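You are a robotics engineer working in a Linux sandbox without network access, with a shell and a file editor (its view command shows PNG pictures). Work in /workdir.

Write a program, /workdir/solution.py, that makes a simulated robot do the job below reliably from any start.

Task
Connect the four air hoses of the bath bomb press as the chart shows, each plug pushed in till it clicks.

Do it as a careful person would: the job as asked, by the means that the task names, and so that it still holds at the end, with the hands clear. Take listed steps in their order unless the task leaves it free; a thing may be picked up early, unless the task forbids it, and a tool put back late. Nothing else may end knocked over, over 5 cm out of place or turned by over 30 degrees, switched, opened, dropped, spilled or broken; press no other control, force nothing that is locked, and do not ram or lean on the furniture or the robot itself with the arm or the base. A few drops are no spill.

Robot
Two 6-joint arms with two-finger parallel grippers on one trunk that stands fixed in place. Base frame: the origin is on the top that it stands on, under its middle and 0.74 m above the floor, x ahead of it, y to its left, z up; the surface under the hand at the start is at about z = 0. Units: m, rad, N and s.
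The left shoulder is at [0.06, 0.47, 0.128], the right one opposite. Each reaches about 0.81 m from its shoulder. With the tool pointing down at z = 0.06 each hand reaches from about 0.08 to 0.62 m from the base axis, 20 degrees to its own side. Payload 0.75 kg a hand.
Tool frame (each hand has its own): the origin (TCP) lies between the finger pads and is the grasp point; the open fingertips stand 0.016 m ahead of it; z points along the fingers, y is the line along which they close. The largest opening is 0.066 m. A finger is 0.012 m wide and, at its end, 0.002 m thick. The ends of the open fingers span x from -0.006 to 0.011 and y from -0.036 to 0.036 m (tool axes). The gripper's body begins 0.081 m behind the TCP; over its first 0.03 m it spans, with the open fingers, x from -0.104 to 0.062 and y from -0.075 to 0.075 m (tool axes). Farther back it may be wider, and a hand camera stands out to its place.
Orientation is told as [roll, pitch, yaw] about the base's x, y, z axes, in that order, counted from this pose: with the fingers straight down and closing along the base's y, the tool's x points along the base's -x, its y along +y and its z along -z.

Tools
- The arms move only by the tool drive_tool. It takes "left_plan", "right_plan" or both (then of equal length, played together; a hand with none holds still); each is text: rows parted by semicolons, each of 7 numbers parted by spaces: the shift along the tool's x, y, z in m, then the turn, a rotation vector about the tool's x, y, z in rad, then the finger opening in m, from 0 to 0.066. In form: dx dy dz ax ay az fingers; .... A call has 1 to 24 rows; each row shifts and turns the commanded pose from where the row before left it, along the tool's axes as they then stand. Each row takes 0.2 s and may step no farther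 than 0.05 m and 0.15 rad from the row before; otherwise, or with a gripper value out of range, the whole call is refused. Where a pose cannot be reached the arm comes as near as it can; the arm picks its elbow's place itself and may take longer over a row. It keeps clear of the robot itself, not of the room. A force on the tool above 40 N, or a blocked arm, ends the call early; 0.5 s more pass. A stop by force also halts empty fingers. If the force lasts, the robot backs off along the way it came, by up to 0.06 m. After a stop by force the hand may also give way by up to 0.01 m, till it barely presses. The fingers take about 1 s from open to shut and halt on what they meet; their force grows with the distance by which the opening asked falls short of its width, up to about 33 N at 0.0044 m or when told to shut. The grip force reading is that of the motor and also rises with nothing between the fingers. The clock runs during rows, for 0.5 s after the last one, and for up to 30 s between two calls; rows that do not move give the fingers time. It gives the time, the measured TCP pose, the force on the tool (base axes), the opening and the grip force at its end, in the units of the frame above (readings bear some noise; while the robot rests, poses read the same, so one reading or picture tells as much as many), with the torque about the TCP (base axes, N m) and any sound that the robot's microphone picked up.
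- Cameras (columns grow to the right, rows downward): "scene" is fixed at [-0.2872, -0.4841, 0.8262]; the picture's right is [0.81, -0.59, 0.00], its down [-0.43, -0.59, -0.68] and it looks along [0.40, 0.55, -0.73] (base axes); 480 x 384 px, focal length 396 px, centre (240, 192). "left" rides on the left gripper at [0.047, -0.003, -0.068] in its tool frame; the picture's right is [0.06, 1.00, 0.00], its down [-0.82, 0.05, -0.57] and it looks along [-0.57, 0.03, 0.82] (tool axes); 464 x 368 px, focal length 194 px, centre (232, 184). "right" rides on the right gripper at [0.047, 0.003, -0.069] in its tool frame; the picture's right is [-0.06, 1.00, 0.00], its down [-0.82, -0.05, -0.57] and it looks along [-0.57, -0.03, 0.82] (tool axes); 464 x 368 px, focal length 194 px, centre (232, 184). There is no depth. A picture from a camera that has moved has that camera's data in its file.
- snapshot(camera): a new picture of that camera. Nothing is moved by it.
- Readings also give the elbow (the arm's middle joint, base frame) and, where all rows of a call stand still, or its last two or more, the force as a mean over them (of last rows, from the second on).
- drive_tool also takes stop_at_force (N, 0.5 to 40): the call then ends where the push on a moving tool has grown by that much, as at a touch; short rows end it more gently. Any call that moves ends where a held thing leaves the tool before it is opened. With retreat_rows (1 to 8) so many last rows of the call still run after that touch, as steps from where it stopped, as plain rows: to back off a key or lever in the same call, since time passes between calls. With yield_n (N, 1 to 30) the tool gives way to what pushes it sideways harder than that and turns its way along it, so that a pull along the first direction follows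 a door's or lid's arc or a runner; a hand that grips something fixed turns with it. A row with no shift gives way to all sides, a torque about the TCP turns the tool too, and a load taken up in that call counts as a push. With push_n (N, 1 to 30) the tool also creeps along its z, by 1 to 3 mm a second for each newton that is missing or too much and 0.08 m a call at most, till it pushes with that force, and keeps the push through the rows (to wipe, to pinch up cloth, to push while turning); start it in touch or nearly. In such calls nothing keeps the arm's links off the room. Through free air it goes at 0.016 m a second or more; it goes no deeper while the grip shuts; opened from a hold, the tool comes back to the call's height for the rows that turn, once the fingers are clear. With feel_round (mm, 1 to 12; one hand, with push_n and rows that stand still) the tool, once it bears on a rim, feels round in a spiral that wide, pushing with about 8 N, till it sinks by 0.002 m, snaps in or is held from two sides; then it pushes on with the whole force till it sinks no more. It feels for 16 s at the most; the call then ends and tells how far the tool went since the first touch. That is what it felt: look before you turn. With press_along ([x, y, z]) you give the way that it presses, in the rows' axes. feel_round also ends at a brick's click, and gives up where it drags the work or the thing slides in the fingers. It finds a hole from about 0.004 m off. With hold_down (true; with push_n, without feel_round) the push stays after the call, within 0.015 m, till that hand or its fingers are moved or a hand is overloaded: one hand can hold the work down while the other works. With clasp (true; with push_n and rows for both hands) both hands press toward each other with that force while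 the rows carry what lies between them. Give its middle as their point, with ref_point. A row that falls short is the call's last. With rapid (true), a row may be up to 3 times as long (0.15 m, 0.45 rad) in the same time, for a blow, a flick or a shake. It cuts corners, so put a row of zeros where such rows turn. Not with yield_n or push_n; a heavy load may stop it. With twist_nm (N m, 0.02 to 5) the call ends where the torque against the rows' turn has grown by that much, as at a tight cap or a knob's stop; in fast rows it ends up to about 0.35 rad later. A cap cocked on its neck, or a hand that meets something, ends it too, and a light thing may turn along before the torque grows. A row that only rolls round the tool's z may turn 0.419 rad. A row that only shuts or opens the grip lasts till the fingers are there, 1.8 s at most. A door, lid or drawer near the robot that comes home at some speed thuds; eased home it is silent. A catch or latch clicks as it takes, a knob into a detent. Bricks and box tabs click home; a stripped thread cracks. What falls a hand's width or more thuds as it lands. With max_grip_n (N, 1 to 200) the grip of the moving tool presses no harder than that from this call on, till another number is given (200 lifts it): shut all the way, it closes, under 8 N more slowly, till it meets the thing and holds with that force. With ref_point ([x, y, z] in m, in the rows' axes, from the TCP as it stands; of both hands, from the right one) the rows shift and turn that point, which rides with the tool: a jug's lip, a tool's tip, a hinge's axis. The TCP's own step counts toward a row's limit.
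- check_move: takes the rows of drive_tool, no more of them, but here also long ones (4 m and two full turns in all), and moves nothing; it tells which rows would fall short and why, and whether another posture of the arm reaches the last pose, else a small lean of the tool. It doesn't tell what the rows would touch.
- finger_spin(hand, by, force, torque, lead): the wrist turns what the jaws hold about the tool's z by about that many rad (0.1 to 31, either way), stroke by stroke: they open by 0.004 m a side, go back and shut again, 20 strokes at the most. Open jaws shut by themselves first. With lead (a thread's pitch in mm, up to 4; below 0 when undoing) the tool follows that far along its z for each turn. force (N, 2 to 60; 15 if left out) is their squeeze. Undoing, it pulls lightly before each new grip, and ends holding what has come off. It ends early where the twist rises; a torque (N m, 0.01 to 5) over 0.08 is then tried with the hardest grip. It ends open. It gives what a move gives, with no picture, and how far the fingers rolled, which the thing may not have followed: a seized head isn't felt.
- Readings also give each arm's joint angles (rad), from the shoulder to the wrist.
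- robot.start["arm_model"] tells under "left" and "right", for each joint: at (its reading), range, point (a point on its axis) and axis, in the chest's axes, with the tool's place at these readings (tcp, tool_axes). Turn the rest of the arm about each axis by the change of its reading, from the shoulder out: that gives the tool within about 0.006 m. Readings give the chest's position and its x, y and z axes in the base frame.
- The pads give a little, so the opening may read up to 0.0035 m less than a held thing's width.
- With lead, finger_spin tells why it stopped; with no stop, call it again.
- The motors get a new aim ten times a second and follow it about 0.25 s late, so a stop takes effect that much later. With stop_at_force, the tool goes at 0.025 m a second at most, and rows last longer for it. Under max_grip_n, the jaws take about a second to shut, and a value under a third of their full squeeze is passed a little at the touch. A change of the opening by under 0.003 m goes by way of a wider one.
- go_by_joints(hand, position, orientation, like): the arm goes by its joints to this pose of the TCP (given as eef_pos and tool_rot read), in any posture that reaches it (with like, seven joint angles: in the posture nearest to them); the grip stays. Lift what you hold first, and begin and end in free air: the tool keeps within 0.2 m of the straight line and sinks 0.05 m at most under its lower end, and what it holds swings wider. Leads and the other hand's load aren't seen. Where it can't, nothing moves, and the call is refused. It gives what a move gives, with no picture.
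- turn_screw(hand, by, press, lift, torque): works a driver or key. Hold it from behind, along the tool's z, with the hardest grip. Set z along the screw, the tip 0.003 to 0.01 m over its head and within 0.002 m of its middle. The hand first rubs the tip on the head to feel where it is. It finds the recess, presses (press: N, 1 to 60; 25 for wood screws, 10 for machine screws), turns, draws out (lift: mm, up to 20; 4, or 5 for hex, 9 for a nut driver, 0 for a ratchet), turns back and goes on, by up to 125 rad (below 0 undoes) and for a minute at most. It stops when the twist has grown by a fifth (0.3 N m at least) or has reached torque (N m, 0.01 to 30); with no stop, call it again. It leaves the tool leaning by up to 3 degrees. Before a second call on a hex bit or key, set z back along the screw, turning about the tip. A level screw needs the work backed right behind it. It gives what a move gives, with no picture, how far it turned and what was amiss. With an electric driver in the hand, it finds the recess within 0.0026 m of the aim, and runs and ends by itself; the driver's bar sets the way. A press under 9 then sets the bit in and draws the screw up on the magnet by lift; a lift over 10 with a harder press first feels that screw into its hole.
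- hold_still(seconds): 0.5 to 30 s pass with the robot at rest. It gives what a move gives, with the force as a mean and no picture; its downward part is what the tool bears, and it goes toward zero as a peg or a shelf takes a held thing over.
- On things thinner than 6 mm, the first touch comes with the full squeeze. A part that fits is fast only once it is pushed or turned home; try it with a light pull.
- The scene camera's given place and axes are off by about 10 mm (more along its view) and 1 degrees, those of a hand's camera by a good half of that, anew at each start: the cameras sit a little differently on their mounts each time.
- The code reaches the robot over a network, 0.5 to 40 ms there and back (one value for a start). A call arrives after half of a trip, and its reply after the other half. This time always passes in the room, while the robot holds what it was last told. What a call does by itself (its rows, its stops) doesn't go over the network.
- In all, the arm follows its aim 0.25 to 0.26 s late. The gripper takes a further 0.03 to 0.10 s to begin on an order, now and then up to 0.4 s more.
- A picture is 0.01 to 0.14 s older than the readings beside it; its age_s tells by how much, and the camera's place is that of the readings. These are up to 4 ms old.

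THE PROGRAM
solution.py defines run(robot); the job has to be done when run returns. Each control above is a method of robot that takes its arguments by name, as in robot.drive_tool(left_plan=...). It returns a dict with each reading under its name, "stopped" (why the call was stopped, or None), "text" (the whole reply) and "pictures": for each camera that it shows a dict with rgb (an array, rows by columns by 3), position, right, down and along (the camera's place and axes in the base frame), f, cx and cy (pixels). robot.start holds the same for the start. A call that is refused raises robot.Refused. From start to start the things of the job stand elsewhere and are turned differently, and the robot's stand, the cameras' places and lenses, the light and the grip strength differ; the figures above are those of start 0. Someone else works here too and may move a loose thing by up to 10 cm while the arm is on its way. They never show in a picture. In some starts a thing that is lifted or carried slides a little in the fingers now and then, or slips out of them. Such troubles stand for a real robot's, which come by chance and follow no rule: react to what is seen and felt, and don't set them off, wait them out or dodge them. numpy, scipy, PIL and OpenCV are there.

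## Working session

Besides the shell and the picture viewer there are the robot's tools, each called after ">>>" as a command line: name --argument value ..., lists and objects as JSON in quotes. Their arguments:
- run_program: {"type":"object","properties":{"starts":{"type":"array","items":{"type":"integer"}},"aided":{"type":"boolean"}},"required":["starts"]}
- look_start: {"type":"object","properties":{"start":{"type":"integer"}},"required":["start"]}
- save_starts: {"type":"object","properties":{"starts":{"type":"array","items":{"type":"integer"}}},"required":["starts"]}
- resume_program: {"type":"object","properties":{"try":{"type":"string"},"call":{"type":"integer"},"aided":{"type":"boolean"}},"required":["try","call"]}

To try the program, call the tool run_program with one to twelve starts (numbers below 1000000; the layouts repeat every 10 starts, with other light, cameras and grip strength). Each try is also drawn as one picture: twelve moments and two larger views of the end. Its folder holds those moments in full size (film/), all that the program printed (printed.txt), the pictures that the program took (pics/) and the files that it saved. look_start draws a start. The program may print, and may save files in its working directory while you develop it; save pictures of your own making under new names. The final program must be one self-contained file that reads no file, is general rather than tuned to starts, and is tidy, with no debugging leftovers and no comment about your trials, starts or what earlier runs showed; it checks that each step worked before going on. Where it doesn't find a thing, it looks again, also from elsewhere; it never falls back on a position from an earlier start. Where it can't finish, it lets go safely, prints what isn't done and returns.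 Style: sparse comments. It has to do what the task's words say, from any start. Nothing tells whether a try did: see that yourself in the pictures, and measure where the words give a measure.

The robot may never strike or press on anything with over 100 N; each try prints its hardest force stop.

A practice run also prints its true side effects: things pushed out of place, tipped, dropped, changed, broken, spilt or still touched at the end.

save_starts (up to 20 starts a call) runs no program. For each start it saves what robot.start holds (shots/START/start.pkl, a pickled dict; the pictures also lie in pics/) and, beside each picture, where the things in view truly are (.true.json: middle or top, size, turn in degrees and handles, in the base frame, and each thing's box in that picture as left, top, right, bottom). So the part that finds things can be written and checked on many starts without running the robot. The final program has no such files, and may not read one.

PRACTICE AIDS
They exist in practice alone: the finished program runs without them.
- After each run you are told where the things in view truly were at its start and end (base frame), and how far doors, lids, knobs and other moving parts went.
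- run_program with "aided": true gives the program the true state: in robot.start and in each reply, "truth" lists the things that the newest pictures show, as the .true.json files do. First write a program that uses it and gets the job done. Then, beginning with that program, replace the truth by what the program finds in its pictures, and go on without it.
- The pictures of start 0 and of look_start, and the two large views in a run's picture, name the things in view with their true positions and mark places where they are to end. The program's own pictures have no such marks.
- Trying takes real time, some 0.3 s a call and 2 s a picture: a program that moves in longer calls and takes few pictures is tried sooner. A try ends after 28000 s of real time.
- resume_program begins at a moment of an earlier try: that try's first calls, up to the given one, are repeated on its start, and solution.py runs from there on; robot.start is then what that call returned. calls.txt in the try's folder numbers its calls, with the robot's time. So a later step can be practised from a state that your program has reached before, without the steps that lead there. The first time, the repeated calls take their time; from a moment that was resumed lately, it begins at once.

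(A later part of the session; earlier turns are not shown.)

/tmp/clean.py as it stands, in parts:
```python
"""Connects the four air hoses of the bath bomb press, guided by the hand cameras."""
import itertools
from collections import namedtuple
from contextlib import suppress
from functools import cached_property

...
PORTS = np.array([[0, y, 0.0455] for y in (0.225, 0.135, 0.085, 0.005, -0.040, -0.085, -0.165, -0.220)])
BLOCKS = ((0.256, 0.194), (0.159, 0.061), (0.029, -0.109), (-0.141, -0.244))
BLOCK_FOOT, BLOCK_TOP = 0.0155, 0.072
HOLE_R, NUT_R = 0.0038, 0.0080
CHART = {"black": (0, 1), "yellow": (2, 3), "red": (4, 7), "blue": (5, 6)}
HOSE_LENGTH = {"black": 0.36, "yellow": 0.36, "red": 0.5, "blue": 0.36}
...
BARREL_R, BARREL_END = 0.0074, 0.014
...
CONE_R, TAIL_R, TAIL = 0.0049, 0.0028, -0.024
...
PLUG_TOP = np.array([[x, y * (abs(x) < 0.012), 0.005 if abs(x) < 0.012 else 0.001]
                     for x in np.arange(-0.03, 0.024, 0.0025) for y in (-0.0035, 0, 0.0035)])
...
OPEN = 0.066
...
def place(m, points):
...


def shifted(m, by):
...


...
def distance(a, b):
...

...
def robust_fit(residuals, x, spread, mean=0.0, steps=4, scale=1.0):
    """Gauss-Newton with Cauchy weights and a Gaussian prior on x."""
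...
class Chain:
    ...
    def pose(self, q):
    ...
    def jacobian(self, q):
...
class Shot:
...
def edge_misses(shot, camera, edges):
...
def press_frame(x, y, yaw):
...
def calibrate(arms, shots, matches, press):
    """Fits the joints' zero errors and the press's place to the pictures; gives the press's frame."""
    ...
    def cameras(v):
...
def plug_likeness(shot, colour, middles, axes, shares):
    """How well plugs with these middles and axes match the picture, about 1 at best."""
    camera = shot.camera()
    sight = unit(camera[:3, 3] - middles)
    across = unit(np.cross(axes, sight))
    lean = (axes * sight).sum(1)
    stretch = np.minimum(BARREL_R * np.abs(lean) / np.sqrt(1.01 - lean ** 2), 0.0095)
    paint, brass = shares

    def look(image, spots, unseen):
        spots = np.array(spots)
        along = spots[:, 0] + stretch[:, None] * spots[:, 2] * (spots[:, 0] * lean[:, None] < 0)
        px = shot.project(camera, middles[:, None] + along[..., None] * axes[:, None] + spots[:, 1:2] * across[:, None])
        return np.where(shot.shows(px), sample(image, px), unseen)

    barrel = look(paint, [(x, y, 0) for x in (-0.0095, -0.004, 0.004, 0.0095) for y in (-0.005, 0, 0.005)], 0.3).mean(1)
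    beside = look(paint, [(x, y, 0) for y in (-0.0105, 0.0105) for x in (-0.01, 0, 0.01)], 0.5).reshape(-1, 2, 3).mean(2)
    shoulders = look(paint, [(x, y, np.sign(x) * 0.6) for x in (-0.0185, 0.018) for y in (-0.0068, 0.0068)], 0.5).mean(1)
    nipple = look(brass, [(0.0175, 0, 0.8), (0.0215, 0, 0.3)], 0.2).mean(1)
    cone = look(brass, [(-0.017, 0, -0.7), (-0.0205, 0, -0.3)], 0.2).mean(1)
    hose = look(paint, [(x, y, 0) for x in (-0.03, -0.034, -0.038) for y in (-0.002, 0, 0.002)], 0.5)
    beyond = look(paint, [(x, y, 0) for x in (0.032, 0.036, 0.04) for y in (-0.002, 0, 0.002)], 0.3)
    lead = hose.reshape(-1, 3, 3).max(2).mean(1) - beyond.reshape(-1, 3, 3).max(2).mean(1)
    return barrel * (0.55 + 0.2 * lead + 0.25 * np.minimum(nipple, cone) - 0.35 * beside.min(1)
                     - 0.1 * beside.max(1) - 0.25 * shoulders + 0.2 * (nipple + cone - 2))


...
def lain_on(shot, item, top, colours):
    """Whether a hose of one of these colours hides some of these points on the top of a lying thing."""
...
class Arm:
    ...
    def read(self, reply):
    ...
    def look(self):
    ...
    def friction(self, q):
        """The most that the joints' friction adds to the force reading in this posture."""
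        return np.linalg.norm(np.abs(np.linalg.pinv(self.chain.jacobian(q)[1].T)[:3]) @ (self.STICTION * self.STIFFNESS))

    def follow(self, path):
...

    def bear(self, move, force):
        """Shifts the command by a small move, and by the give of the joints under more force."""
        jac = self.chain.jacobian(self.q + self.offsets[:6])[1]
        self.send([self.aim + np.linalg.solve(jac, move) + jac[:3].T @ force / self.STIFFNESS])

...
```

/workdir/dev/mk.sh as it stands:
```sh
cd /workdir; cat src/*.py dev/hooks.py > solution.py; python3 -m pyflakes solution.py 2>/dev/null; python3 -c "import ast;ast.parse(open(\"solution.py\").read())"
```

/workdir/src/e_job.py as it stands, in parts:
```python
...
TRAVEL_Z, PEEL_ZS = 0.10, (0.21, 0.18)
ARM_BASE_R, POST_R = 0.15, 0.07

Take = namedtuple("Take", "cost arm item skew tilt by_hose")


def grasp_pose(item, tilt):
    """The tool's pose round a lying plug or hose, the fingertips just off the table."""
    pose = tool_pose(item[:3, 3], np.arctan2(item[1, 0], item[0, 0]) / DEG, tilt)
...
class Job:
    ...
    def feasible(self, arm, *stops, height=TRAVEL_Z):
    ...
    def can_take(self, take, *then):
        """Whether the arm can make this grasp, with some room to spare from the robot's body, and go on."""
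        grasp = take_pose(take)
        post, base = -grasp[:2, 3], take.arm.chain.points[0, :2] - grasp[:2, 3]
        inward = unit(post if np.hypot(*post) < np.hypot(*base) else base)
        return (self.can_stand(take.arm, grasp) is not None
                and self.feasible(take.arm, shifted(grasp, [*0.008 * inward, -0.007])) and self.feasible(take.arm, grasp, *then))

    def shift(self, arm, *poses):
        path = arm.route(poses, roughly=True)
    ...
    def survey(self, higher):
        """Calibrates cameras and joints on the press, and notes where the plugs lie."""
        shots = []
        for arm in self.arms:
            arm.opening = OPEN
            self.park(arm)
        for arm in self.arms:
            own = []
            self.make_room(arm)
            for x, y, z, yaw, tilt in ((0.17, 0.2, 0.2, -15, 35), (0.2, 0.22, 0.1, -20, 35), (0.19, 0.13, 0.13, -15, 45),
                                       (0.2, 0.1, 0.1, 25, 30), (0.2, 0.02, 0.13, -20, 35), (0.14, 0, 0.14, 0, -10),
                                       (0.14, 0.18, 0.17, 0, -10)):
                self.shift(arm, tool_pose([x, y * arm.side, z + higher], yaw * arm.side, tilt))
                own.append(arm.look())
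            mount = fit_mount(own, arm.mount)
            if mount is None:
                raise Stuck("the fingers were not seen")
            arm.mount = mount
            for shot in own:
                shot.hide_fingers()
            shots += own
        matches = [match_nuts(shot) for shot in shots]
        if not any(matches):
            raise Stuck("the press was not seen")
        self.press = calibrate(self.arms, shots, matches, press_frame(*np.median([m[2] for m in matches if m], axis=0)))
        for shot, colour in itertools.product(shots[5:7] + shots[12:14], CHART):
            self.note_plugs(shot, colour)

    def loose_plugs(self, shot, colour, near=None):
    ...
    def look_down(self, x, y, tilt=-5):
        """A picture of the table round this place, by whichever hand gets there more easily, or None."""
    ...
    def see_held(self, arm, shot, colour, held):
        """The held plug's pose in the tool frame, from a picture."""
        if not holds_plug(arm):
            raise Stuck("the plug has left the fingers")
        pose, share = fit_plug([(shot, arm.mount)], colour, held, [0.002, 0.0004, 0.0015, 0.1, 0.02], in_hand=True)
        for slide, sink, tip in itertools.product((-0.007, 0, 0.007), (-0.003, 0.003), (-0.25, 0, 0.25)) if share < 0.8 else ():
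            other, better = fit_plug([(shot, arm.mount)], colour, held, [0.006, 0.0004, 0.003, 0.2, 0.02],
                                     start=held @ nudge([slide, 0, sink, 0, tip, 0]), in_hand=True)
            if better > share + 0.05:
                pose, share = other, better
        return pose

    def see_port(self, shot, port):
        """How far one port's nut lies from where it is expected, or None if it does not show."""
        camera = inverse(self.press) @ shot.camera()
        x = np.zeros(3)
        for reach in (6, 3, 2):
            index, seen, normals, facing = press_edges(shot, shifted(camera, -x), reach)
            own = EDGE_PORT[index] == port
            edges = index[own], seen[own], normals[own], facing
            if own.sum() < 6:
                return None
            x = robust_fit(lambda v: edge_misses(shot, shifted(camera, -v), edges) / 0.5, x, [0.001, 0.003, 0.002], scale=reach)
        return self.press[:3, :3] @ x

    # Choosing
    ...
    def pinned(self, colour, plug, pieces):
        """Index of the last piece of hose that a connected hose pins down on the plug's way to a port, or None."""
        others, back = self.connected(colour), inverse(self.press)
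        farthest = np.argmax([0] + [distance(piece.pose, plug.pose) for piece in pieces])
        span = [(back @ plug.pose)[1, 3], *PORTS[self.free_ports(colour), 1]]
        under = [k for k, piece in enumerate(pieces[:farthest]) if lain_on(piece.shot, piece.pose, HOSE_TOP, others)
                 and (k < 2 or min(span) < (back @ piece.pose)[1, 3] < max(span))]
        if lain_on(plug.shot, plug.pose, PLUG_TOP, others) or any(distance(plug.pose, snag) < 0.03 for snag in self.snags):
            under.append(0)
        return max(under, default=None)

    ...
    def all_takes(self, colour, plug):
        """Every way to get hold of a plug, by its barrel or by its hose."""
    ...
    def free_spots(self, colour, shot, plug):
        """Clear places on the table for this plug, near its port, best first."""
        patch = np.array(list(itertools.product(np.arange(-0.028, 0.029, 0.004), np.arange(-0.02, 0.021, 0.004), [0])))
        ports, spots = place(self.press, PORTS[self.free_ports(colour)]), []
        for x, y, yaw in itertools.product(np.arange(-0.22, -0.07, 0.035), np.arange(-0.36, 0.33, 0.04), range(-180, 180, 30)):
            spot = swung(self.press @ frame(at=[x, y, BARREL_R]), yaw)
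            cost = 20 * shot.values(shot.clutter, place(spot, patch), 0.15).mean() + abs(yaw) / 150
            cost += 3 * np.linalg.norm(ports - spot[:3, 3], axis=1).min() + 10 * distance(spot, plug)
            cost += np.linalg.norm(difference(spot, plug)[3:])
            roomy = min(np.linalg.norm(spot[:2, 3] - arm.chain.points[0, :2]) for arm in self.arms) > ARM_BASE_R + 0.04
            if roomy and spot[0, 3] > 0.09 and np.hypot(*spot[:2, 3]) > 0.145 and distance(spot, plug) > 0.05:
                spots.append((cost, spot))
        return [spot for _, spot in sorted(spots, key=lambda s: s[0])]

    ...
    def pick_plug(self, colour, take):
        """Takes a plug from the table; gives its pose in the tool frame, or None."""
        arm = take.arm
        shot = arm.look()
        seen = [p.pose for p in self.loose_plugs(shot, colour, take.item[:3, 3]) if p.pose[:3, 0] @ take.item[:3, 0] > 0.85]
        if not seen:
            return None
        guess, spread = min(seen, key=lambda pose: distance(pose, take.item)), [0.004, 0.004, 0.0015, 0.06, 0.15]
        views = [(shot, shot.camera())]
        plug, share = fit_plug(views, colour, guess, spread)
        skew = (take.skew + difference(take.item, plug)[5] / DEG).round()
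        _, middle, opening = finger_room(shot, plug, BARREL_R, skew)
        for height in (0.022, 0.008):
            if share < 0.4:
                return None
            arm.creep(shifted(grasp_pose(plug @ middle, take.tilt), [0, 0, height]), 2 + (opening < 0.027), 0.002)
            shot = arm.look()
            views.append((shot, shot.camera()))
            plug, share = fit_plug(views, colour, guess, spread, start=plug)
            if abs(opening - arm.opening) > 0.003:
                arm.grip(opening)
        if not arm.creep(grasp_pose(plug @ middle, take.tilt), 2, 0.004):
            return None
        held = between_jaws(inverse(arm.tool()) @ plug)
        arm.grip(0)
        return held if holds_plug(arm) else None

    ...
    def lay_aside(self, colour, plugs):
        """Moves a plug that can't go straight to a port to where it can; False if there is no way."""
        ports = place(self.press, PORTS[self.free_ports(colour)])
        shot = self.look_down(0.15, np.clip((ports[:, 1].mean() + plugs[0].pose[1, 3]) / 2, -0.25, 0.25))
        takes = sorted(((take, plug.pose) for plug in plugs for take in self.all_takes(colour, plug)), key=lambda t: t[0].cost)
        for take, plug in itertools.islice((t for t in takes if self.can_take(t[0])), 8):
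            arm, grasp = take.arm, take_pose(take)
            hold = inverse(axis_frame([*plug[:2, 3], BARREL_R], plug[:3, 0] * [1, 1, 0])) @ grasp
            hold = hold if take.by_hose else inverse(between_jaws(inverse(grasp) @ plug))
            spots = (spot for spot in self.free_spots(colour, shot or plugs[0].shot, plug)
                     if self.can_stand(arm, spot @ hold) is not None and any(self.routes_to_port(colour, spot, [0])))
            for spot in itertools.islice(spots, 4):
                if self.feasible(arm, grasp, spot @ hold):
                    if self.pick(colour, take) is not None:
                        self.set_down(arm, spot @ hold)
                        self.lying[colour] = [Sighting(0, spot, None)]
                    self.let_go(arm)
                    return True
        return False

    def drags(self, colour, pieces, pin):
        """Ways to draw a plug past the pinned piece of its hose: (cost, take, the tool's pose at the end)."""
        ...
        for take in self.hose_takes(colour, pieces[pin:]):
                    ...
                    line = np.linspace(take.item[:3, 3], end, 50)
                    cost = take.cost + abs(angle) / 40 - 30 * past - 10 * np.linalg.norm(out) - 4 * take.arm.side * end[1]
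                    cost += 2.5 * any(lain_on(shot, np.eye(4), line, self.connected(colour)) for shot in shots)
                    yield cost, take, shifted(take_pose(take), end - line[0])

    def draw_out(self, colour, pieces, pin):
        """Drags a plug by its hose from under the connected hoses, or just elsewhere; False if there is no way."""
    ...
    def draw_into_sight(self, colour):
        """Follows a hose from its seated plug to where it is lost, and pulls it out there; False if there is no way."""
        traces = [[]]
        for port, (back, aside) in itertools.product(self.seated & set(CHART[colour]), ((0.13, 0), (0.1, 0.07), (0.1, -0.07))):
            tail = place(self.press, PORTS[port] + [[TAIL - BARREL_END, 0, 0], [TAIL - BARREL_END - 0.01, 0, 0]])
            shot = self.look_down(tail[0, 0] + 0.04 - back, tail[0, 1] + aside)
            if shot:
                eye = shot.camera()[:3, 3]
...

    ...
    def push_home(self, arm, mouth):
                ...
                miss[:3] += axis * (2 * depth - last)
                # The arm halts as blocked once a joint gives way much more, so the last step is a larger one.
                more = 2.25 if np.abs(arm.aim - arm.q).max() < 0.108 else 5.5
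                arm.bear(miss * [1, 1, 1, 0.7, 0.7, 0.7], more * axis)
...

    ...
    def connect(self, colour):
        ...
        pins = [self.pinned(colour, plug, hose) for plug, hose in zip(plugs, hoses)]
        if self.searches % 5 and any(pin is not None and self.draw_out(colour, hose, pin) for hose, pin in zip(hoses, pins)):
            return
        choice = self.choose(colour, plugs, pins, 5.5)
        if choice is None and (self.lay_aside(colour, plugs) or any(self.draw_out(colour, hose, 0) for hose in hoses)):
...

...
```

```bash
cd /workdir; python3 - <<'E'
def sub(p,pairs):
    s=open(p).read()
    for a,b in pairs:
        assert s.count(a)==1,(a,s.count(a))
        s=s.replace(a,b)
    open(p,'w').write(s)
sub('src/a_base.py',[
('''"""Connects the four air hoses of the bath bomb press, guided by the hand cameras."""''',
'''"""Connects the four air hoses of the bath bomb press, guided by the hand cameras.

The arms are first calibrated on the press. Each plug is then found, freed if other hoses pin it,
picked up, lined up with its port, pushed till it clicks and tugged. Last, all ports are looked over.
"""'''),
('BLOCK_FOOT, BLOCK_TOP = 0.0155, 0.072\nHOLE_R, NUT_R = 0.0038, 0.0080\n','BLOCK_FOOT, NUT_R = 0.0155, 0.008\n'),
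])
sub('src/c_plug.py',[
('''    beside = look(paint, [(x, y, 0) for y in (-0.0105, 0.0105) for x in (-0.01, 0, 0.01)], 0.5).reshape(-1, 2, 3).mean(2)
    shoulders = look(paint, [(x, y, np.sign(x) * 0.6) for x in (-0.0185, 0.018) for y in (-0.0068, 0.0068)], 0.5).mean(1)
''','''    flanks = look(paint, [(x, y, 0) for y in (-0.0105, 0.0105) for x in (-0.01, 0, 0.01)], 0.5)
    beside = flanks.reshape(-1, 2, 3).mean(2)
    shoulders = look(paint, [(x, y, np.sign(x) * 0.6) for x in (-0.0185, 0.018) for y in (-0.0068, 0.0068)], 0.5)
'''),
('0.25 * shoulders + 0.2','0.25 * shoulders.mean(1) + 0.2'),
])
sub('src/d_arm.py',[
('''        return np.linalg.norm(np.abs(np.linalg.pinv(self.chain.jacobian(q)[1].T)[:3]) @ (self.STICTION * self.STIFFNESS))
''','''        force_per_torque = np.linalg.pinv(self.chain.jacobian(q)[1].T)[:3]
        return np.linalg.norm(np.abs(force_per_torque) @ (self.STICTION * self.STIFFNESS))
'''),
('''    def bear(self, move, force):''','''    def bear(self, move, force):'''),
])
sub('src/e_job.py',[
('''                and self.feasible(take.arm, shifted(grasp, [*0.008 * inward, -0.007])) and self.feasible(take.arm, grasp, *then))
''','''                and self.feasible(take.arm, shifted(grasp, [*0.008 * inward, -0.007]))
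                and self.feasible(take.arm, grasp, *then))
'''),
('''            for x, y, z, yaw, tilt in ((0.17, 0.2, 0.2, -15, 35), (0.2, 0.22, 0.1, -20, 35), (0.19, 0.13, 0.13, -15, 45),
                                       (0.2, 0.1, 0.1, 25, 30), (0.2, 0.02, 0.13, -20, 35), (0.14, 0, 0.14, 0, -10),
                                       (0.14, 0.18, 0.17, 0, -10)):
''','''            for x, y, z, yaw, tilt in PRESS_VIEWS + TABLE_VIEWS:
'''),
('''        shots = []
        for arm in self.arms:
            arm.opening = OPEN''','''        shots, of_table = [], []
        for arm in self.arms:
            arm.opening = OPEN'''),
('''            shots += own
''','''            shots += own
            of_table += own[len(PRESS_VIEWS):]
'''),
('itertools.product(shots[5:7] + shots[12:14], CHART)','itertools.product(of_table, CHART)'),
('''        self.press = calibrate(self.arms, shots, matches, press_frame(*np.median([m[2] for m in matches if m], axis=0)))
''','''        guess = press_frame(*np.median([match[2] for match in matches if match], axis=0))
        self.press = calibrate(self.arms, shots, matches, guess)
'''),
('''ARM_BASE_R, POST_R = 0.15, 0.07
''','''ARM_BASE_R, POST_R = 0.15, 0.07

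# Poses of the left hand for the first pictures (x, y, z, yaw, tilt); the right hand mirrors them.
PRESS_VIEWS = ((0.17, 0.2, 0.2, -15, 35), (0.2, 0.22, 0.1, -20, 35), (0.19, 0.13, 0.13, -15, 45),
               (0.2, 0.1, 0.1, 25, 30), (0.2, 0.02, 0.13, -20, 35))
TABLE_VIEWS = ((0.14, 0, 0.14, 0, -10), (0.14, 0.18, 0.17, 0, -10))
'''),
('''        for slide, sink, tip in itertools.product((-0.007, 0, 0.007), (-0.003, 0.003), (-0.25, 0, 0.25)) if share < 0.8 else ():
''','''        if share >= 0.8:
            return pose
        for slide, sink, tip in itertools.product((-0.007, 0, 0.007), (-0.003, 0.003), (-0.25, 0, 0.25)):
'''),
('''            x = robust_fit(lambda v: edge_misses(shot, shifted(camera, -v), edges) / 0.5, x, [0.001, 0.003, 0.002], scale=reach)
''','''            x = robust_fit(lambda v: edge_misses(shot, shifted(camera, -v), edges) / 0.5,
                           x, [0.001, 0.003, 0.002], scale=reach)
'''),
('''        if lain_on(plug.shot, plug.pose, PLUG_TOP, others) or any(distance(plug.pose, snag) < 0.03 for snag in self.snags):
''','''        snagged = any(distance(plug.pose, snag) < 0.03 for snag in self.snags)
        if snagged or lain_on(plug.shot, plug.pose, PLUG_TOP, others):
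'''),
('''        for x, y, yaw in itertools.product(np.arange(-0.22, -0.07, 0.035), np.arange(-0.36, 0.33, 0.04), range(-180, 180, 30)):
''','''        for x, y, yaw in itertools.product(np.arange(-0.22, -0.07, 0.035), np.arange(-0.36, 0.33, 0.04),
                                           range(-180, 180, 30)):
'''),
('''        seen = [p.pose for p in self.loose_plugs(shot, colour, take.item[:3, 3]) if p.pose[:3, 0] @ take.item[:3, 0] > 0.85]
''','''        seen = [plug.pose for plug in self.loose_plugs(shot, colour, take.item[:3, 3])
                if plug.pose[:3, 0] @ take.item[:3, 0] > 0.85]
'''),
('''        takes = sorted(((take, plug.pose) for plug in plugs for take in self.all_takes(colour, plug)), key=lambda t: t[0].cost)
        for take, plug in itertools.islice((t for t in takes if self.can_take(t[0])), 8):
''','''        takes = [(take, plug.pose) for plug in plugs for take in self.all_takes(colour, plug)]
        takes.sort(key=lambda pair: pair[0].cost)
        for take, plug in itertools.islice((pair for pair in takes if self.can_take(pair[0])), 8):
'''),
('''                    cost = take.cost + abs(angle) / 40 - 30 * past - 10 * np.linalg.norm(out) - 4 * take.arm.side * end[1]
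''','''                    cost = take.cost + abs(angle) / 40 - 30 * past - 10 * np.linalg.norm(out)
                    cost -= 4 * take.arm.side * end[1]
'''),
('''        traces = [[]]
        for port, (back, aside) in itertools.product(self.seated & set(CHART[colour]), ((0.13, 0), (0.1, 0.07), (0.1, -0.07))):
            tail = place(self.press, PORTS[port] + [[TAIL - BARREL_END, 0, 0], [TAIL - BARREL_END - 0.01, 0, 0]])
            shot = self.look_down(tail[0, 0] + 0.04 - back, tail[0, 1] + aside)
''','''        traces, views = [[]], ((0.09, 0), (0.06, 0.07), (0.06, -0.07))
        for port, (back, aside) in itertools.product(self.seated & set(CHART[colour]), views):
            tail = place(self.press, PORTS[port] + [[TAIL - BARREL_END, 0, 0], [TAIL - BARREL_END - 0.01, 0, 0]])
            shot = self.look_down(tail[0, 0] - back, tail[0, 1] + aside)
'''),
('''        if self.searches % 5 and any(pin is not None and self.draw_out(colour, hose, pin) for hose, pin in zip(hoses, pins)):
            return
''','''        buried = [(hose, pin) for hose, pin in zip(hoses, pins) if pin is not None]
        if self.searches % 5 and any(self.draw_out(colour, hose, pin) for hose, pin in buried):
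            return
'''),
('''                # The arm halts as blocked once a joint gives way much more, so the last step is a larger one.
''','''                # Near the limit of the joints' give there is room for one more step only, so it is a larger one.
'''),
])
E
awk 'length>120{print FILENAME":"FNR": "length": "$0}' src/*.py; cat src/*.py > /tmp/clean.py; python3 -c "import ast;ast.parse(open('/tmp/clean.py').read())"; wc -l /tmp/clean.py; sed -n '/    def connect/,$p' src/e_job.py; grep -n '#' /tmp/clean.py
```

```text
1460 /tmp/clean.py
    def connected(self, but):
        return [colour for colour in CHART if colour != but and self.seated & set(CHART[colour])]

    def port_pose(self, port, held, depth):
        """The tool's pose with the held plug's tip this deep in the port."""
        return self.press @ frame(at=PORTS[port] + [depth - TIP, 0, 0]) @ inverse(held)

    # Moving about

    def clear(self, arm, path):
        """Whether the gripper keeps off the press and the seated plugs all along the path."""
        if self.press is None:
            return True
        boxes = PRESS_BOXES + tuple((PORTS[k] - [0.045, 0.01, 0.01], PORTS[k] + 0.01) for k in self.seated)
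        points = np.vstack([place(inverse(self.press) @ arm.true_pose(q), GRIPPER) for q in path])
        return not any(((points > low) & (points < high)).all(1).any() for low, high in boxes)

    def can_stand(self, arm, pose):
        """The arm's joint angles at this pose, or None if it is out of reach or has no room there."""
        if np.hypot(*pose[:2, 3]) < POST_R or np.hypot(*(pose[:3, 3] - arm.chain.points[0])[:2]) < ARM_BASE_R:
            return None
        q = arm.posture(pose)
        return q if arm.within_limits(q, 0.11) and self.clear(arm, [q]) else None

    def way_over(self, start, goal, height):
        """Poses that lead up from start, round the robot's post and down to goal."""
        up, over = (shifted(pose, [0, 0, max(height - pose[2, 3], 0)]) for pose in (start, goal))
        line = np.linspace(up[:3, 3], over[:3, 3], 9)[1:-1]
        nearest = line[np.hypot(*line[:, :2].T).argmin()]
        via = []
        if np.hypot(*nearest[:2]) < min(0.14, np.hypot(*up[:2, 3]), np.hypot(*over[:2, 3])) - 0.01:
            via = [frame(up[:3, :3], [0.16, *nearest[1:]])]
        poses = [start, up, *via, over, goal]
        return [b for a, b in zip(poses, poses[1:]) if np.abs(a - b).max() > 1e-6] or [goal]

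    def feasible(self, arm, *stops, height=TRAVEL_Z):
        poses = [p for a, b in zip((arm.tool(),) + stops, stops) for p in self.way_over(a, b, height)]
        path = arm.route(poses)
        if not path or not self.clear(arm, path):
            return False
        self.make_room(arm)
        return arm.clears_itself(path)

    def can_take(self, take, *then):
        """Whether the arm can make this grasp, with some room to spare from the robot's body, and go on."""
        grasp = take_pose(take)
        post, base = -grasp[:2, 3], take.arm.chain.points[0, :2] - grasp[:2, 3]
        inward = unit(post if np.hypot(*post) < np.hypot(*base) else base)
        return (self.can_stand(take.arm, grasp) is not None
                and self.feasible(take.arm, shifted(grasp, [*0.008 * inward, -0.007]))
                and self.feasible(take.arm, grasp, *then))

    def shift(self, arm, *poses):
        path = arm.route(poses, roughly=True)
        if path is None:
            raise Stuck("out of reach")
        arm.follow(path)

    def travel(self, arm, goal, height=TRAVEL_Z):
        self.shift(arm, *self.way_over(arm.tool(), goal, height))

    def park(self, arm):
        here, home = arm.tool(), tool_pose([0.2, 0.37 * arm.side, 0.27], 0, 0)
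        if distance(here, home) > 0.03:
            up = shifted(here, [0, 0, max(TRAVEL_Z - here[2, 3], 0)])
            via = frame(here[:3, :3], [np.clip(here[0, 3], 0.14, 0.2), here[1, 3], max(here[2, 3], 0.15)])
            via[1, 3] += 0.03 * arm.side * (arm.side * here[1, 3] < 0)
            arm.follow(arm.route([up, via, home], roughly=True) or [arm.posture(home)])

    def make_room(self, arm):
        self.park(self.arms[arm is self.arms[0]])

    # Looking

    def survey(self, higher):
        """Calibrates cameras and joints on the press, and notes where the plugs lie."""
        shots, of_table = [], []
        for arm in self.arms:
            arm.opening = OPEN
            self.park(arm)
        for arm in self.arms:
            own = []
            self.make_room(arm)
            for x, y, z, yaw, tilt in PRESS_VIEWS + TABLE_VIEWS:
                self.shift(arm, tool_pose([x, y * arm.side, z + higher], yaw * arm.side, tilt))
                own.append(arm.look())
            mount = fit_mount(own, arm.mount)
            if mount is None:
                raise Stuck("the fingers were not seen")
            arm.mount = mount
            for shot in own:
                shot.hide_fingers()
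            shots += own
            of_table += own[len(PRESS_VIEWS):]
        matches = [match_nuts(shot) for shot in shots]
        if not any(matches):
            raise Stuck("the press was not seen")
        guess = press_frame(*np.median([match[2] for match in matches if match], axis=0))
        self.press = calibrate(self.arms, shots, matches, guess)
        for shot, colour in itertools.product(of_table, CHART):
            self.note_plugs(shot, colour)

    def loose_plugs(self, shot, colour, near=None):
        back, eye = inverse(self.press), shot.camera()[:3, 3]
        seated = [place(self.press, PORTS[k] - [BARREL_END, 0, 0]) for k in CHART[colour] if k in self.seated]

        def where(middles):
            local = place(back, middles)
            good = (local[:, 0] < -0.004) | (np.abs(local[:, 1]) > 0.265)
            for spot in seated:
                good &= np.linalg.norm(np.cross(unit(middles - eye), spot - eye), axis=1) > 0.014
            return good if near is None else good & (np.linalg.norm(middles - near, axis=1) < 0.02)

        return [Sighting(score, pose, shot) for score, pose in spot_plugs(shot, colour, where)]

    def note_plugs(self, shot, colour):
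        """Adds the plugs in a picture to those known, keeping the likeliest."""
        def trust(plug):
            return plug.score - 0.08 * sum(distance(take.item, plug.pose) < 0.015 for take in self.tried)

        kept = []
        for plug in sorted(self.lying[colour] + self.loose_plugs(shot, colour), key=trust, reverse=True):
            if plug.score > 0.5 and all(distance(plug.pose, other.pose) > 0.013 for other in kept):
                kept.append(plug)
        self.lying[colour] = kept[:len(self.free_ports(colour))]

    def look_down(self, x, y, tilt=-5):
        """A picture of the table round this place, by whichever hand gets there more easily, or None."""
        for back in (0, 0.03, -0.03):
            goal = tool_pose([x - back, y, 0.14 + abs(back)], 0, tilt)
            for arm in sorted(self.arms, key=lambda a: np.linalg.norm(a.tool()[:2, 3] - [x, y]) - a.side * y):
                if arm.side * y > -0.04 and self.feasible(arm, goal):
                    arm.opening = OPEN
                    self.travel(arm, goal)
                    return arm.look()
        return None

    def find(self, colour):
        """Looks down at the table, first where the colour was last seen, till its loose plugs show."""
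        hints = [plug.pose[:3, 3] for plug in self.lying[colour]]
        x, y, _ = np.mean(hints or place(self.press, PORTS[self.free_ports(colour)] - [0.12, 0, 0]), axis=0)
        y += (0, 0.07, -0.07)[self.searches % 3]
        self.searches += 1
        self.lying[colour] = []
        views = [(a, b, tilt) for a, tilt in ((0.19, -5), (0.14, -22)) for b in np.arange(-0.3, 0.31, 0.15)]
        views.sort(key=lambda view: np.hypot(view[0] + 0.004 * view[2] - x, view[1] - y))
        views.insert(0, (np.clip(x + 0.01, 0.13, 0.19), np.clip(y, -0.3, 0.3), -5 if x > 0.085 else -18))
        for count, view in enumerate(views):
            shot = self.look_down(*view)
            if shot:
                self.note_plugs(shot, colour)
            sure = [plug for plug in self.lying[colour] if plug.score > (SURE if count < 3 else 0.7)]
            if len(sure) == len(self.free_ports(colour)):
                break
        return [right_way_round(plug, colour) for plug in self.lying[colour]]

    def see_hose(self, colour, plug):
        """The pieces of a plug's hose; takes another look if much of it does not show."""
        pieces = trace_hose([plug.shot], colour, plug.pose)
        if len(pieces) < 18:
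            x, y, _ = place(pieces[-1].pose if pieces else plug.pose, [-0.04, 0, 0])
            shot = self.look_down(np.clip(x + 0.03, 0.13, self.press[0, 3] - 0.06), np.clip(y, -0.3, 0.3))
            pieces = max(pieces, trace_hose([plug.shot, shot or plug.shot], colour, plug.pose), key=len)
        return pieces

    def see_held(self, arm, shot, colour, held):
        """The held plug's pose in the tool frame, from a picture."""
        if not holds_plug(arm):
            raise Stuck("the plug has left the fingers")
        pose, share = fit_plug([(shot, arm.mount)], colour, held, [0.002, 0.0004, 0.0015, 0.1, 0.02], in_hand=True)
        if share >= 0.8:
            return pose
        for slide, sink, tip in itertools.product((-0.007, 0, 0.007), (-0.003, 0.003), (-0.25, 0, 0.25)):
            other, better = fit_plug([(shot, arm.mount)], colour, held, [0.006, 0.0004, 0.003, 0.2, 0.02],
                                     start=held @ nudge([slide, 0, sink, 0, tip, 0]), in_hand=True)
            if better > share + 0.05:
                pose, share = other, better
        return pose

    def see_port(self, shot, port):
        """How far one port's nut lies from where it is expected, or None if it does not show."""
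        camera = inverse(self.press) @ shot.camera()
        x = np.zeros(3)
        for reach in (6, 3, 2):
            index, seen, normals, facing = press_edges(shot, shifted(camera, -x), reach)
            own = EDGE_PORT[index] == port
            edges = index[own], seen[own], normals[own], facing
            if own.sum() < 6:
                return None
            x = robust_fit(lambda v: edge_misses(shot, shifted(camera, -v), edges) / 0.5,
                           x, [0.001, 0.003, 0.002], scale=reach)
        return self.press[:3, :3] @ x

    # Choosing

    def way_is_crossed(self, colour, plugs, pieces):
        """Whether a loose hose lies across these plugs' way to their ports."""
        mouths = place(self.press, PORTS[self.free_ports(colour)] * [1, 1, 0] + [-0.04, 0, HOSE_R])
        ways = np.vstack([np.linspace(plug.pose[:3, 3], mouth, 80) for plug in plugs for mouth in mouths])
        loose = [other for other in CHART if other not in (colour, *self.connected(colour))]
        return any(lain_on(shot, np.eye(4), ways, loose) for shot in {sighting.shot for sighting in plugs + pieces})

    def pinned(self, colour, plug, pieces):
        """Index of the last piece of hose that a connected hose pins down on the plug's way to a port, or None."""
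        others, back = self.connected(colour), inverse(self.press)
        farthest = np.argmax([0] + [distance(piece.pose, plug.pose) for piece in pieces])
        span = [(back @ plug.pose)[1, 3], *PORTS[self.free_ports(colour), 1]]
        under = [k for k, piece in enumerate(pieces[:farthest]) if lain_on(piece.shot, piece.pose, HOSE_TOP, others)
                 and (k < 2 or min(span) < (back @ piece.pose)[1, 3] < max(span))]
        snagged = any(distance(plug.pose, snag) < 0.03 for snag in self.snags)
        if snagged or lain_on(plug.shot, plug.pose, PLUG_TOP, others):
            under.append(0)
        return max(under, default=None)

    def grudge(self, arm, item, skew):
        """Cost of trying again what has been tried at this place."""
        return sum(1.5 + (t.arm is arm) + (t.skew == skew) for t in self.tried if distance(t.item, item) < 0.015)

    def routes_to_port(self, colour, plug, skews):
        """Ways to take a plug lying like this straight to a port: (take, port, seat)."""
        for arm, skew, tilt in itertools.product(self.arms, skews, TILTS):
            grasp = grasp_pose(swung(plug, skew), tilt)
            q0 = self.can_stand(arm, grasp)
            for port in self.free_ports(colour) if q0 is not None else ():
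                seat = self.port_pose(port, between_jaws(inverse(grasp) @ plug), HOME_DEPTH)
                q1 = self.can_stand(arm, seat)
                if q1 is not None:
                    out = seat[:2, 3] - arm.chain.points[0, :2]
                    reach, lever = np.linalg.norm(out), abs(out[1])
                    cost = (skew / 20) ** 2 + 0.8 * abs(q1[5] - q0[5]) + 4 * reach + 30 * max(lever - 0.46, 0)
                    cost += 0.8 * (tilt != TILTS[PORT_NAMES[port].startswith("ram")])
                    yield Take(cost, arm, plug, skew, tilt, False), port, seat

    def choose(self, colour, plugs, pins, patience):
        """The best (take, port) that can be carried out with no more trouble than this, or None."""
        each = [list(self.routes_to_port(colour, plug.pose, (0, -10, 10, -20, 20, -30, 30))) for plug in plugs]
        ranked = []
        for k, plug in enumerate(plugs):
            for take, port, seat in each[k]:
                trouble = 8 * finger_room(plug.shot, plug.pose, BARREL_R, take.skew)[0]
                trouble += self.grudge(take.arm, plug.pose, take.skew)
                cost = take.cost + trouble + 6 * (pins[k] is not None)
                if len(plugs) == 2:
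                    on_left = place(inverse(plug.pose), plugs[1 - k].pose[:3, 3])[1] < 0
                    cost += 2.5 * on_left + 2.5 * (on_left != (port == CHART[colour][0]))
                    cost += 4 * all(other[1] == port for other in each[1 - k])
                if trouble < patience:
                    ranked.append((cost, take, port, seat))
        for _, take, port, seat in sorted(ranked, key=lambda option: option[0]):
            if self.can_take(take, shifted(seat, -0.05 * self.press[:3, 0])):
                return take, port
        return None

    def hose_takes(self, colour, pieces):
        """Ways to get hold of these pieces of hose, away from any other hose that lies on them."""
        others = [other for other in CHART if other != colour]
        crossed = [piece.pose for piece in pieces if lain_on(piece.shot, piece.pose, HOSE_TOP, others)]
        for _, item, shot in pieces:
            cost = 8 * finger_room(shot, item, HOSE_R, 0)[0] + 4 * any(distance(item, c) < 0.025 for c in crossed)
            for arm, flip, tilt in itertools.product(self.arms, (0, 180), (0, 20)):
                yield Take(cost + tilt / 40 + self.grudge(arm, item, flip), arm, item, flip, tilt, True)

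    def all_takes(self, colour, plug):
        """Every way to get hold of a plug, by its barrel or by its hose."""
        for skew in (0, -15, 15, -30, 30):
            cost = 8 * finger_room(plug.shot, plug.pose, BARREL_R, skew)[0] + (skew / 20) ** 2
            for arm, flip, tilt in itertools.product(self.arms, (0, 180), (25, 5)):
                extra = flip / 180 + (25 - tilt) / 20 + self.grudge(arm, plug.pose, skew + flip)
                yield Take(cost + extra, arm, plug.pose, skew + flip, tilt, False)
        for take in self.hose_takes(colour, trace_hose([plug.shot], colour, plug.pose)):
            if distance(take.item, plug.pose) > 0.038:
                yield take._replace(cost=take.cost + 1 + 25 * distance(take.item, plug.pose))
< truncated lines 274-331 >
...e, skew=0))
        arm.grip(opening)
        arm.creep(shifted(grasp, [0, 0, 0.016]), 3, 0.0015)
        arm.touch_down(grasp)
        held = inverse(arm.tool()) @ piece
        arm.grip(0)
        return held if 0.0005 < arm.gap < 0.004 else None

    def pick(self, colour, take):
        self.tried.append(take)
        take.arm.opening = PICK_OPENING
        self.travel(take.arm, shifted(take_pose(take), [0, 0, 0.05]))
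        return (self.pick_hose if take.by_hose else self.pick_plug)(colour, take)

    def set_down(self, arm, pose):
        self.travel(arm, shifted(pose, [0, 0, 0.015]))
        arm.creep(shifted(pose, [0, 0, 0.003]))

    def let_go(self, arm):
        if arm.opening == 0:
            arm.grip(0.026)
        back = shifted(arm.tool(), [0, 0, 0.015]) @ frame(at=[0, 0, -0.04])
        self.shift(arm, back if arm.route([back], roughly=True) else shifted(arm.tool(), [0, 0, 0.035]))

    def lay_aside(self, colour, plugs):
        """Moves a plug that can't go straight to a port to where it can; False if there is no way."""
        ports = place(self.press, PORTS[self.free_ports(colour)])
        shot = self.look_down(0.15, np.clip((ports[:, 1].mean() + plugs[0].pose[1, 3]) / 2, -0.25, 0.25))
        takes = [(take, plug.pose) for plug in plugs for take in self.all_takes(colour, plug)]
        takes.sort(key=lambda pair: pair[0].cost)
        for take, plug in itertools.islice((pair for pair in takes if self.can_take(pair[0])), 8):
            arm, grasp = take.arm, take_pose(take)
            hold = inverse(axis_frame([*plug[:2, 3], BARREL_R], plug[:3, 0] * [1, 1, 0])) @ grasp
            hold = hold if take.by_hose else inverse(between_jaws(inverse(grasp) @ plug))
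            spots = (spot for spot in self.free_spots(colour, shot or plugs[0].shot, plug)
                     if self.can_stand(arm, spot @ hold) is not None and any(self.routes_to_port(colour, spot, [0])))
            for spot in itertools.islice(spots, 4):
                if self.feasible(arm, grasp, spot @ hold):
                    if self.pick(colour, take) is not None:
                        self.set_down(arm, spot @ hold)
                        self.lying[colour] = [Sighting(0, spot, None)]
                    self.let_go(arm)
                    return True
        return False

    def drags(self, colour, pieces, pin):
        """Ways to draw a plug past the pinned piece of its hose: (cost, take, the tool's pose at the end)."""
        pivot, shots = pieces[pin].pose[:3, 3], {piece.shot for piece in pieces}
        anchors = place(self.press, PORTS[[k for k in CHART[colour] if k in self.seated]])
        for take in self.hose_takes(colour, pieces[pin:]):
            length = 0.034 + 0.01 * [piece.pose is take.item for piece in pieces].index(True)
            out = take.item[:3, 3] - pivot
            for angle, past in itertools.product((0, -25, 25, -50, 50), (0.08, 0.05)):
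                end = pivot + turn([0, 0, angle * DEG]) @ unit(out) * (length + past)
                slack = (np.linalg.norm(anchors - end, axis=1) < HOSE_LENGTH[colour] - length).all()
                if slack and end[0] > 0.08 and np.linalg.norm(out) > 0.028:
                    line = np.linspace(take.item[:3, 3], end, 50)
                    cost = take.cost + abs(angle) / 40 - 30 * past - 10 * np.linalg.norm(out)
                    cost -= 4 * take.arm.side * end[1]
                    cost += 2.5 * any(lain_on(shot, np.eye(4), line, self.connected(colour)) for shot in shots)
                    yield cost, take, shifted(take_pose(take), end - line[0])

    def draw_out(self, colour, pieces, pin):
        """Drags a plug by its hose from under the connected hoses, or just elsewhere; False if there is no way."""
        drags = sorted(self.drags(colour, pieces, pin) if pieces else (), key=lambda drag: drag[0])
        drags = ((take, end) for _, take, end in drags
                 if all(self.can_stand(take.arm, pose) is not None for pose in (take_pose(take), end)))
        for take, end in itertools.islice(drags, 30):
            if self.can_take(take, end):
                if self.pick(colour, take) is not None:
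                    self.set_down(take.arm, end)
                    pivot = pieces[pin].pose
                    self.lying[colour] = [Sighting(0, shifted(pivot, 0.07 * unit(end[:3, 3] - pivot[:3, 3])), None)]
                self.let_go(take.arm)
                return True
        return False

    def draw_into_sight(self, colour):
        """Follows a hose from its seated plug to where it is lost, and pulls it out there; False if there is no way."""
        traces, views = [[]], ((0.09, 0), (0.06, 0.07), (0.06, -0.07))
        for port, (back, aside) in itertools.product(self.seated & set(CHART[colour]), views):
            tail = place(self.press, PORTS[port] + [[TAIL - BARREL_END, 0, 0], [TAIL - BARREL_END - 0.01, 0, 0]])
            shot = self.look_down(tail[0, 0] - back, tail[0, 1] + aside)
            if shot:
                eye = shot.camera()[:3, 3]
                near, far = eye + (tail - eye) * (HOSE_R - eye[2]) / (tail[0, 2] - eye[2])
                traces.append(trace_hose([shot], colour, axis_frame(near, near - far) @ frame(at=[-TAIL, 0, 0]), 50))
        pieces = [piece._replace(pose=swung(piece.pose, 180)) for piece in max(traces, key=len)[:7:-1]]
        return self.draw_out(colour, pieces, 0)

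    def line_up(self, arm, colour, port, held):
        """Looks at plug and port; gives the plug's pose in the tool frame and how far the port lies off."""
        for back, low in ((0.02, 0.002), (0.03, 0.012), (0.04, -0.01)):
            arm.creep(shifted(self.port_pose(port, held, -back), [0, 0, -low]), 2, 0.002)
            shot = arm.look()
            held, error = self.see_held(arm, shot, colour, held), self.see_port(shot, port)
            if error is not None:
                return held, error
        raise Stuck("the port was not seen")

    def tipped_clear(self, arm, port, held):
        """The held plug's pose, leant a little about its tip if the gripper would else touch the press."""
        for lean in (0, 4, 8):
            leant = held @ nudge([TIP, 0, 0, 0, lean * DEG, 0]) @ frame(at=[-TIP, 0, 0])
            q = arm.joints_for(self.port_pose(port, leant, HOME_DEPTH), arm.q)
            if q is not None and self.clear(arm, [q]):
                return leant
        raise Stuck("the plug sits badly in the fingers")

    def insert(self, arm, colour, port, held):
        """Lines the held plug up with the port and pushes it home; True once it has clicked."""
        for aside in (0, 0.0015, -0.0015):
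            held, error = self.line_up(arm, colour, port, held)
            mouth = shifted(self.port_pose(port, self.tipped_clear(arm, port, held), 0), error + [0, 0, aside])
            arm.creep(shifted(mouth, -0.011 * self.press[:3, 0]))
            arm.creep(shifted(mouth, -0.003 * self.press[:3, 0]), 5, 0.0013)
            if self.push_home(arm, mouth):
                return True
            self.back_out(arm, port, held)
        return False

    def back_out(self, arm, port, held):
        for depth in (-0.004, -0.03):
            arm.creep(self.port_pose(port, held, depth), 2, 0.006)

    def push_home(self, arm, mouth):
        """Raises the push step by step, keeping the hand on the port's axis, till the click."""
        axis, clicks = self.press[:3, 0], arm.clicks
        with suppress(Stuck):
            arm.creep(shifted(mouth, 0.002 * axis))
            push, last = 0, (arm.tool()[:3, 3] - mouth[:3, 3]) @ axis
            while arm.clicks == clicks and push < 36 and -arm.force @ axis < 33:
                miss = difference(mouth, arm.tool())
                depth = -miss[:3] @ axis
                if push >= 9 and depth < 0.0025 or depth > 0.018 or not holds_plug(arm):
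                    break
                miss[:3] += axis * (2 * depth - last)
                # Near the limit of the joints' give there is room for one more step only, so it is a larger one.
                more = 2.25 if np.abs(arm.aim - arm.q).max() < 0.108 else 5.5
                arm.bear(miss * [1, 1, 1, 0.7, 0.7, 0.7], more * axis)
                push, last = push + more, depth
        arm.send([arm.q])
        if arm.clicks == clicks:
            return False
        home = arm.tool()
        arm.bear(np.zeros(6), -9 * axis)
        fast = (home[:3, 3] - arm.tool()[:3, 3]) @ axis < 0.006
        arm.send([arm.q])
        return fast

    def deliver(self, colour, arm, port, held, rest, heights=()):
        """Plugs in what the hand holds; if that fails, lays it down with the tool at the pose rest."""
        try:
            front = self.port_pose(port, held, -0.04)
            self.travel(arm, front, next((z for z in heights if self.feasible(arm, front, height=z)), TRAVEL_Z))
            if self.insert(arm, colour, port, held):
                self.seated.add(port)
                print(f"{colour} plug clicked into {PORT_NAMES[port]}")
        except Stuck as trouble:
            print(f"{colour} plug for {PORT_NAMES[port]}: {trouble}")
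            self.snags += [rest] * isinstance(trouble, Caught)
        if port not in self.seated and holds_plug(arm):
            if distance(arm.tool(), self.port_pose(port, held, 0)) < 0.02:
                self.back_out(arm, port, held)
            self.set_down(arm, rest)
        self.let_go(arm)

    def check_port(self, colour, port):
        """Looks whether the port holds its plug; one that is not home is drawn out and plugged in anew."""
        seat = self.press @ frame(at=PORTS[port] - [BARREL_END, 0, 0])
        shot = self.look_down(seat[0, 3] - 0.11, seat[1, 3])
        if shot is None:
            return
        barrel = place(seat, list(itertools.product((-0.004, 0, 0.004, 0.008), (-0.004, 0, 0.004), [0.003])))
        if shot.values(paint_share(shot, colour), barrel, 1).mean() < 0.65:
            return self.seated.discard(port)
        plug, _ = max((fit_plug([(shot, shot.camera())], colour, seat, [0.005, 0.0015, 0.001, 0.03, 0.03],
                                start=seat @ frame(at=[-out, 0, 0])) for out in (0, 0.006)), key=lambda fit: fit[1])
        if port in self.seated and distance(plug, seat) < 0.005:
            return
        self.seated.discard(port)
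        grasp, arm = grasp_pose(plug, TILTS[1]), self.arms[int(seat[1, 3] < 0)]
        if self.feasible(arm, grasp):
            arm.opening = PICK_OPENING
            self.travel(arm, shifted(grasp, [0, 0, 0.02]))
            arm.creep(grasp, 3, 0.0015)
            held = between_jaws(inverse(arm.tool()) @ plug)
            arm.grip(0)
            self.back_out(arm, port, held)
            self.deliver(colour, arm, port, held, shifted(grasp, [-0.09, 0, BARREL_R - PORTS[port, 2]]))

    def connect(self, colour):
        """One attempt at one plug of this colour."""
        plugs = self.find(colour)
        if not plugs:
            if self.draw_into_sight(colour):
                return
            self.agenda = [other for other in self.agenda if other != colour]
            raise Stuck("no loose plug was seen")
        hoses = [self.see_hose(colour, plug) for plug in plugs]
        # Lifted high, a loose hose comes off its neighbours instead of sliding under them.
        heights = PEEL_ZS if len(plugs) == 2 and self.way_is_crossed(colour, plugs, sum(hoses, [])) else ()
        pins = [self.pinned(colour, plug, hose) for plug, hose in zip(plugs, hoses)]
        buried = [(hose, pin) for hose, pin in zip(hoses, pins) if pin is not None]
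        if self.searches % 5 and any(self.draw_out(colour, hose, pin) for hose, pin in buried):
            return
        choice = self.choose(colour, plugs, pins, 5.5)
        if choice is None and (self.lay_aside(colour, plugs) or any(self.draw_out(colour, hose, 0) for hose in hoses)):
            return
        choice = choice or self.choose(colour, plugs, pins, np.inf)
        if choice is None:
            raise Stuck("no plug is within reach")
        take, port = choice
        held = self.pick(colour, take)
        if held is None:
            return self.let_go(take.arm)
        self.attempt(self.deliver, colour, take.arm, port, held, take_pose(take), heights)
        if port not in self.seated:
            self.check_port(colour, port)
        if port in self.seated:
            self.lying[colour], self.searches = [plug for plug in plugs if plug.pose is not take.item], 0

    def attempt(self, step, *arguments):
        """Runs a step; if it gets stuck, says why and frees the hands."""
        try:
            step(*arguments)
        except (Stuck, ValueError) as trouble:
            print(*arguments[:1], "stuck:", trouble)
            for arm in self.arms:
                with suppress(Stuck):
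                    low = frame(arm.tool()[:3, :3], [*arm.tool()[:2, 3], 0.025])
                    if arm.opening == 0 and arm.gap > 0.0005 and (inverse(self.press) @ low)[0, 3] < -0.05:
                        self.shift(arm, low)
                with suppress(Stuck):
                    if arm.opening == 0 or arm.tool()[2, 3] < TRAVEL_Z - 0.02:
                        self.let_go(arm)

    def work(self):
        """Connects hose after hose, looks all ports over, and goes back to what is missing."""
        for _ in range(3):
            self.agenda = [colour for colour in CHART for _ in range(8)]
            while self.agenda:
                colour = self.agenda.pop(0)
                if self.free_ports(colour):
                    self.attempt(self.connect, colour)
            for colour, port in sorted(((c, k) for c in CHART for k in CHART[c]), key=lambda pair: pair[1]):
                self.attempt(self.check_port, colour, port)
            if len(self.seated) == len(PORTS):
                return


def run(robot):
    job = Job(robot)
    for higher in (0, 0.04):
        if job.press is None:
            job.attempt(lambda: job.survey(higher))
    if job.press is not None:
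        job.work()
    for arm in job.arms:
        job.attempt(lambda: job.park(arm))
    missing = [f"{colour} plug in {PORT_NAMES[port]}" for colour in CHART for port in job.free_ports(colour)]
    print("Not done: " + ", ".join(missing) if missing else "All four hoses are connected.")
19:# Press frame: origin on the table under the port faces, x into the faces, y to the left.
28:# Plug frame: origin in the middle of the barrel, x toward the tip.
37:# Outline of a shut finger as its hand's camera sees it, in the tool frame.
828:# Poses of the left hand for the first pictures (x, y, z, yaw, tilt); the right hand mirrors them.
877:    # Moving about
942:    # Looking
1063:    # Choosing
1158:    # Handling
1336:                # Near the limit of the joints' give there is room for one more step only, so it is a larger one.
1399:        # Lifted high, a loose hose comes off its neighbours instead of sliding under them.
```

```bash
cd /workdir; bash dev/mk.sh; rm -rf src_v6; cp -r src src_v6
```

```text
(no output)
```

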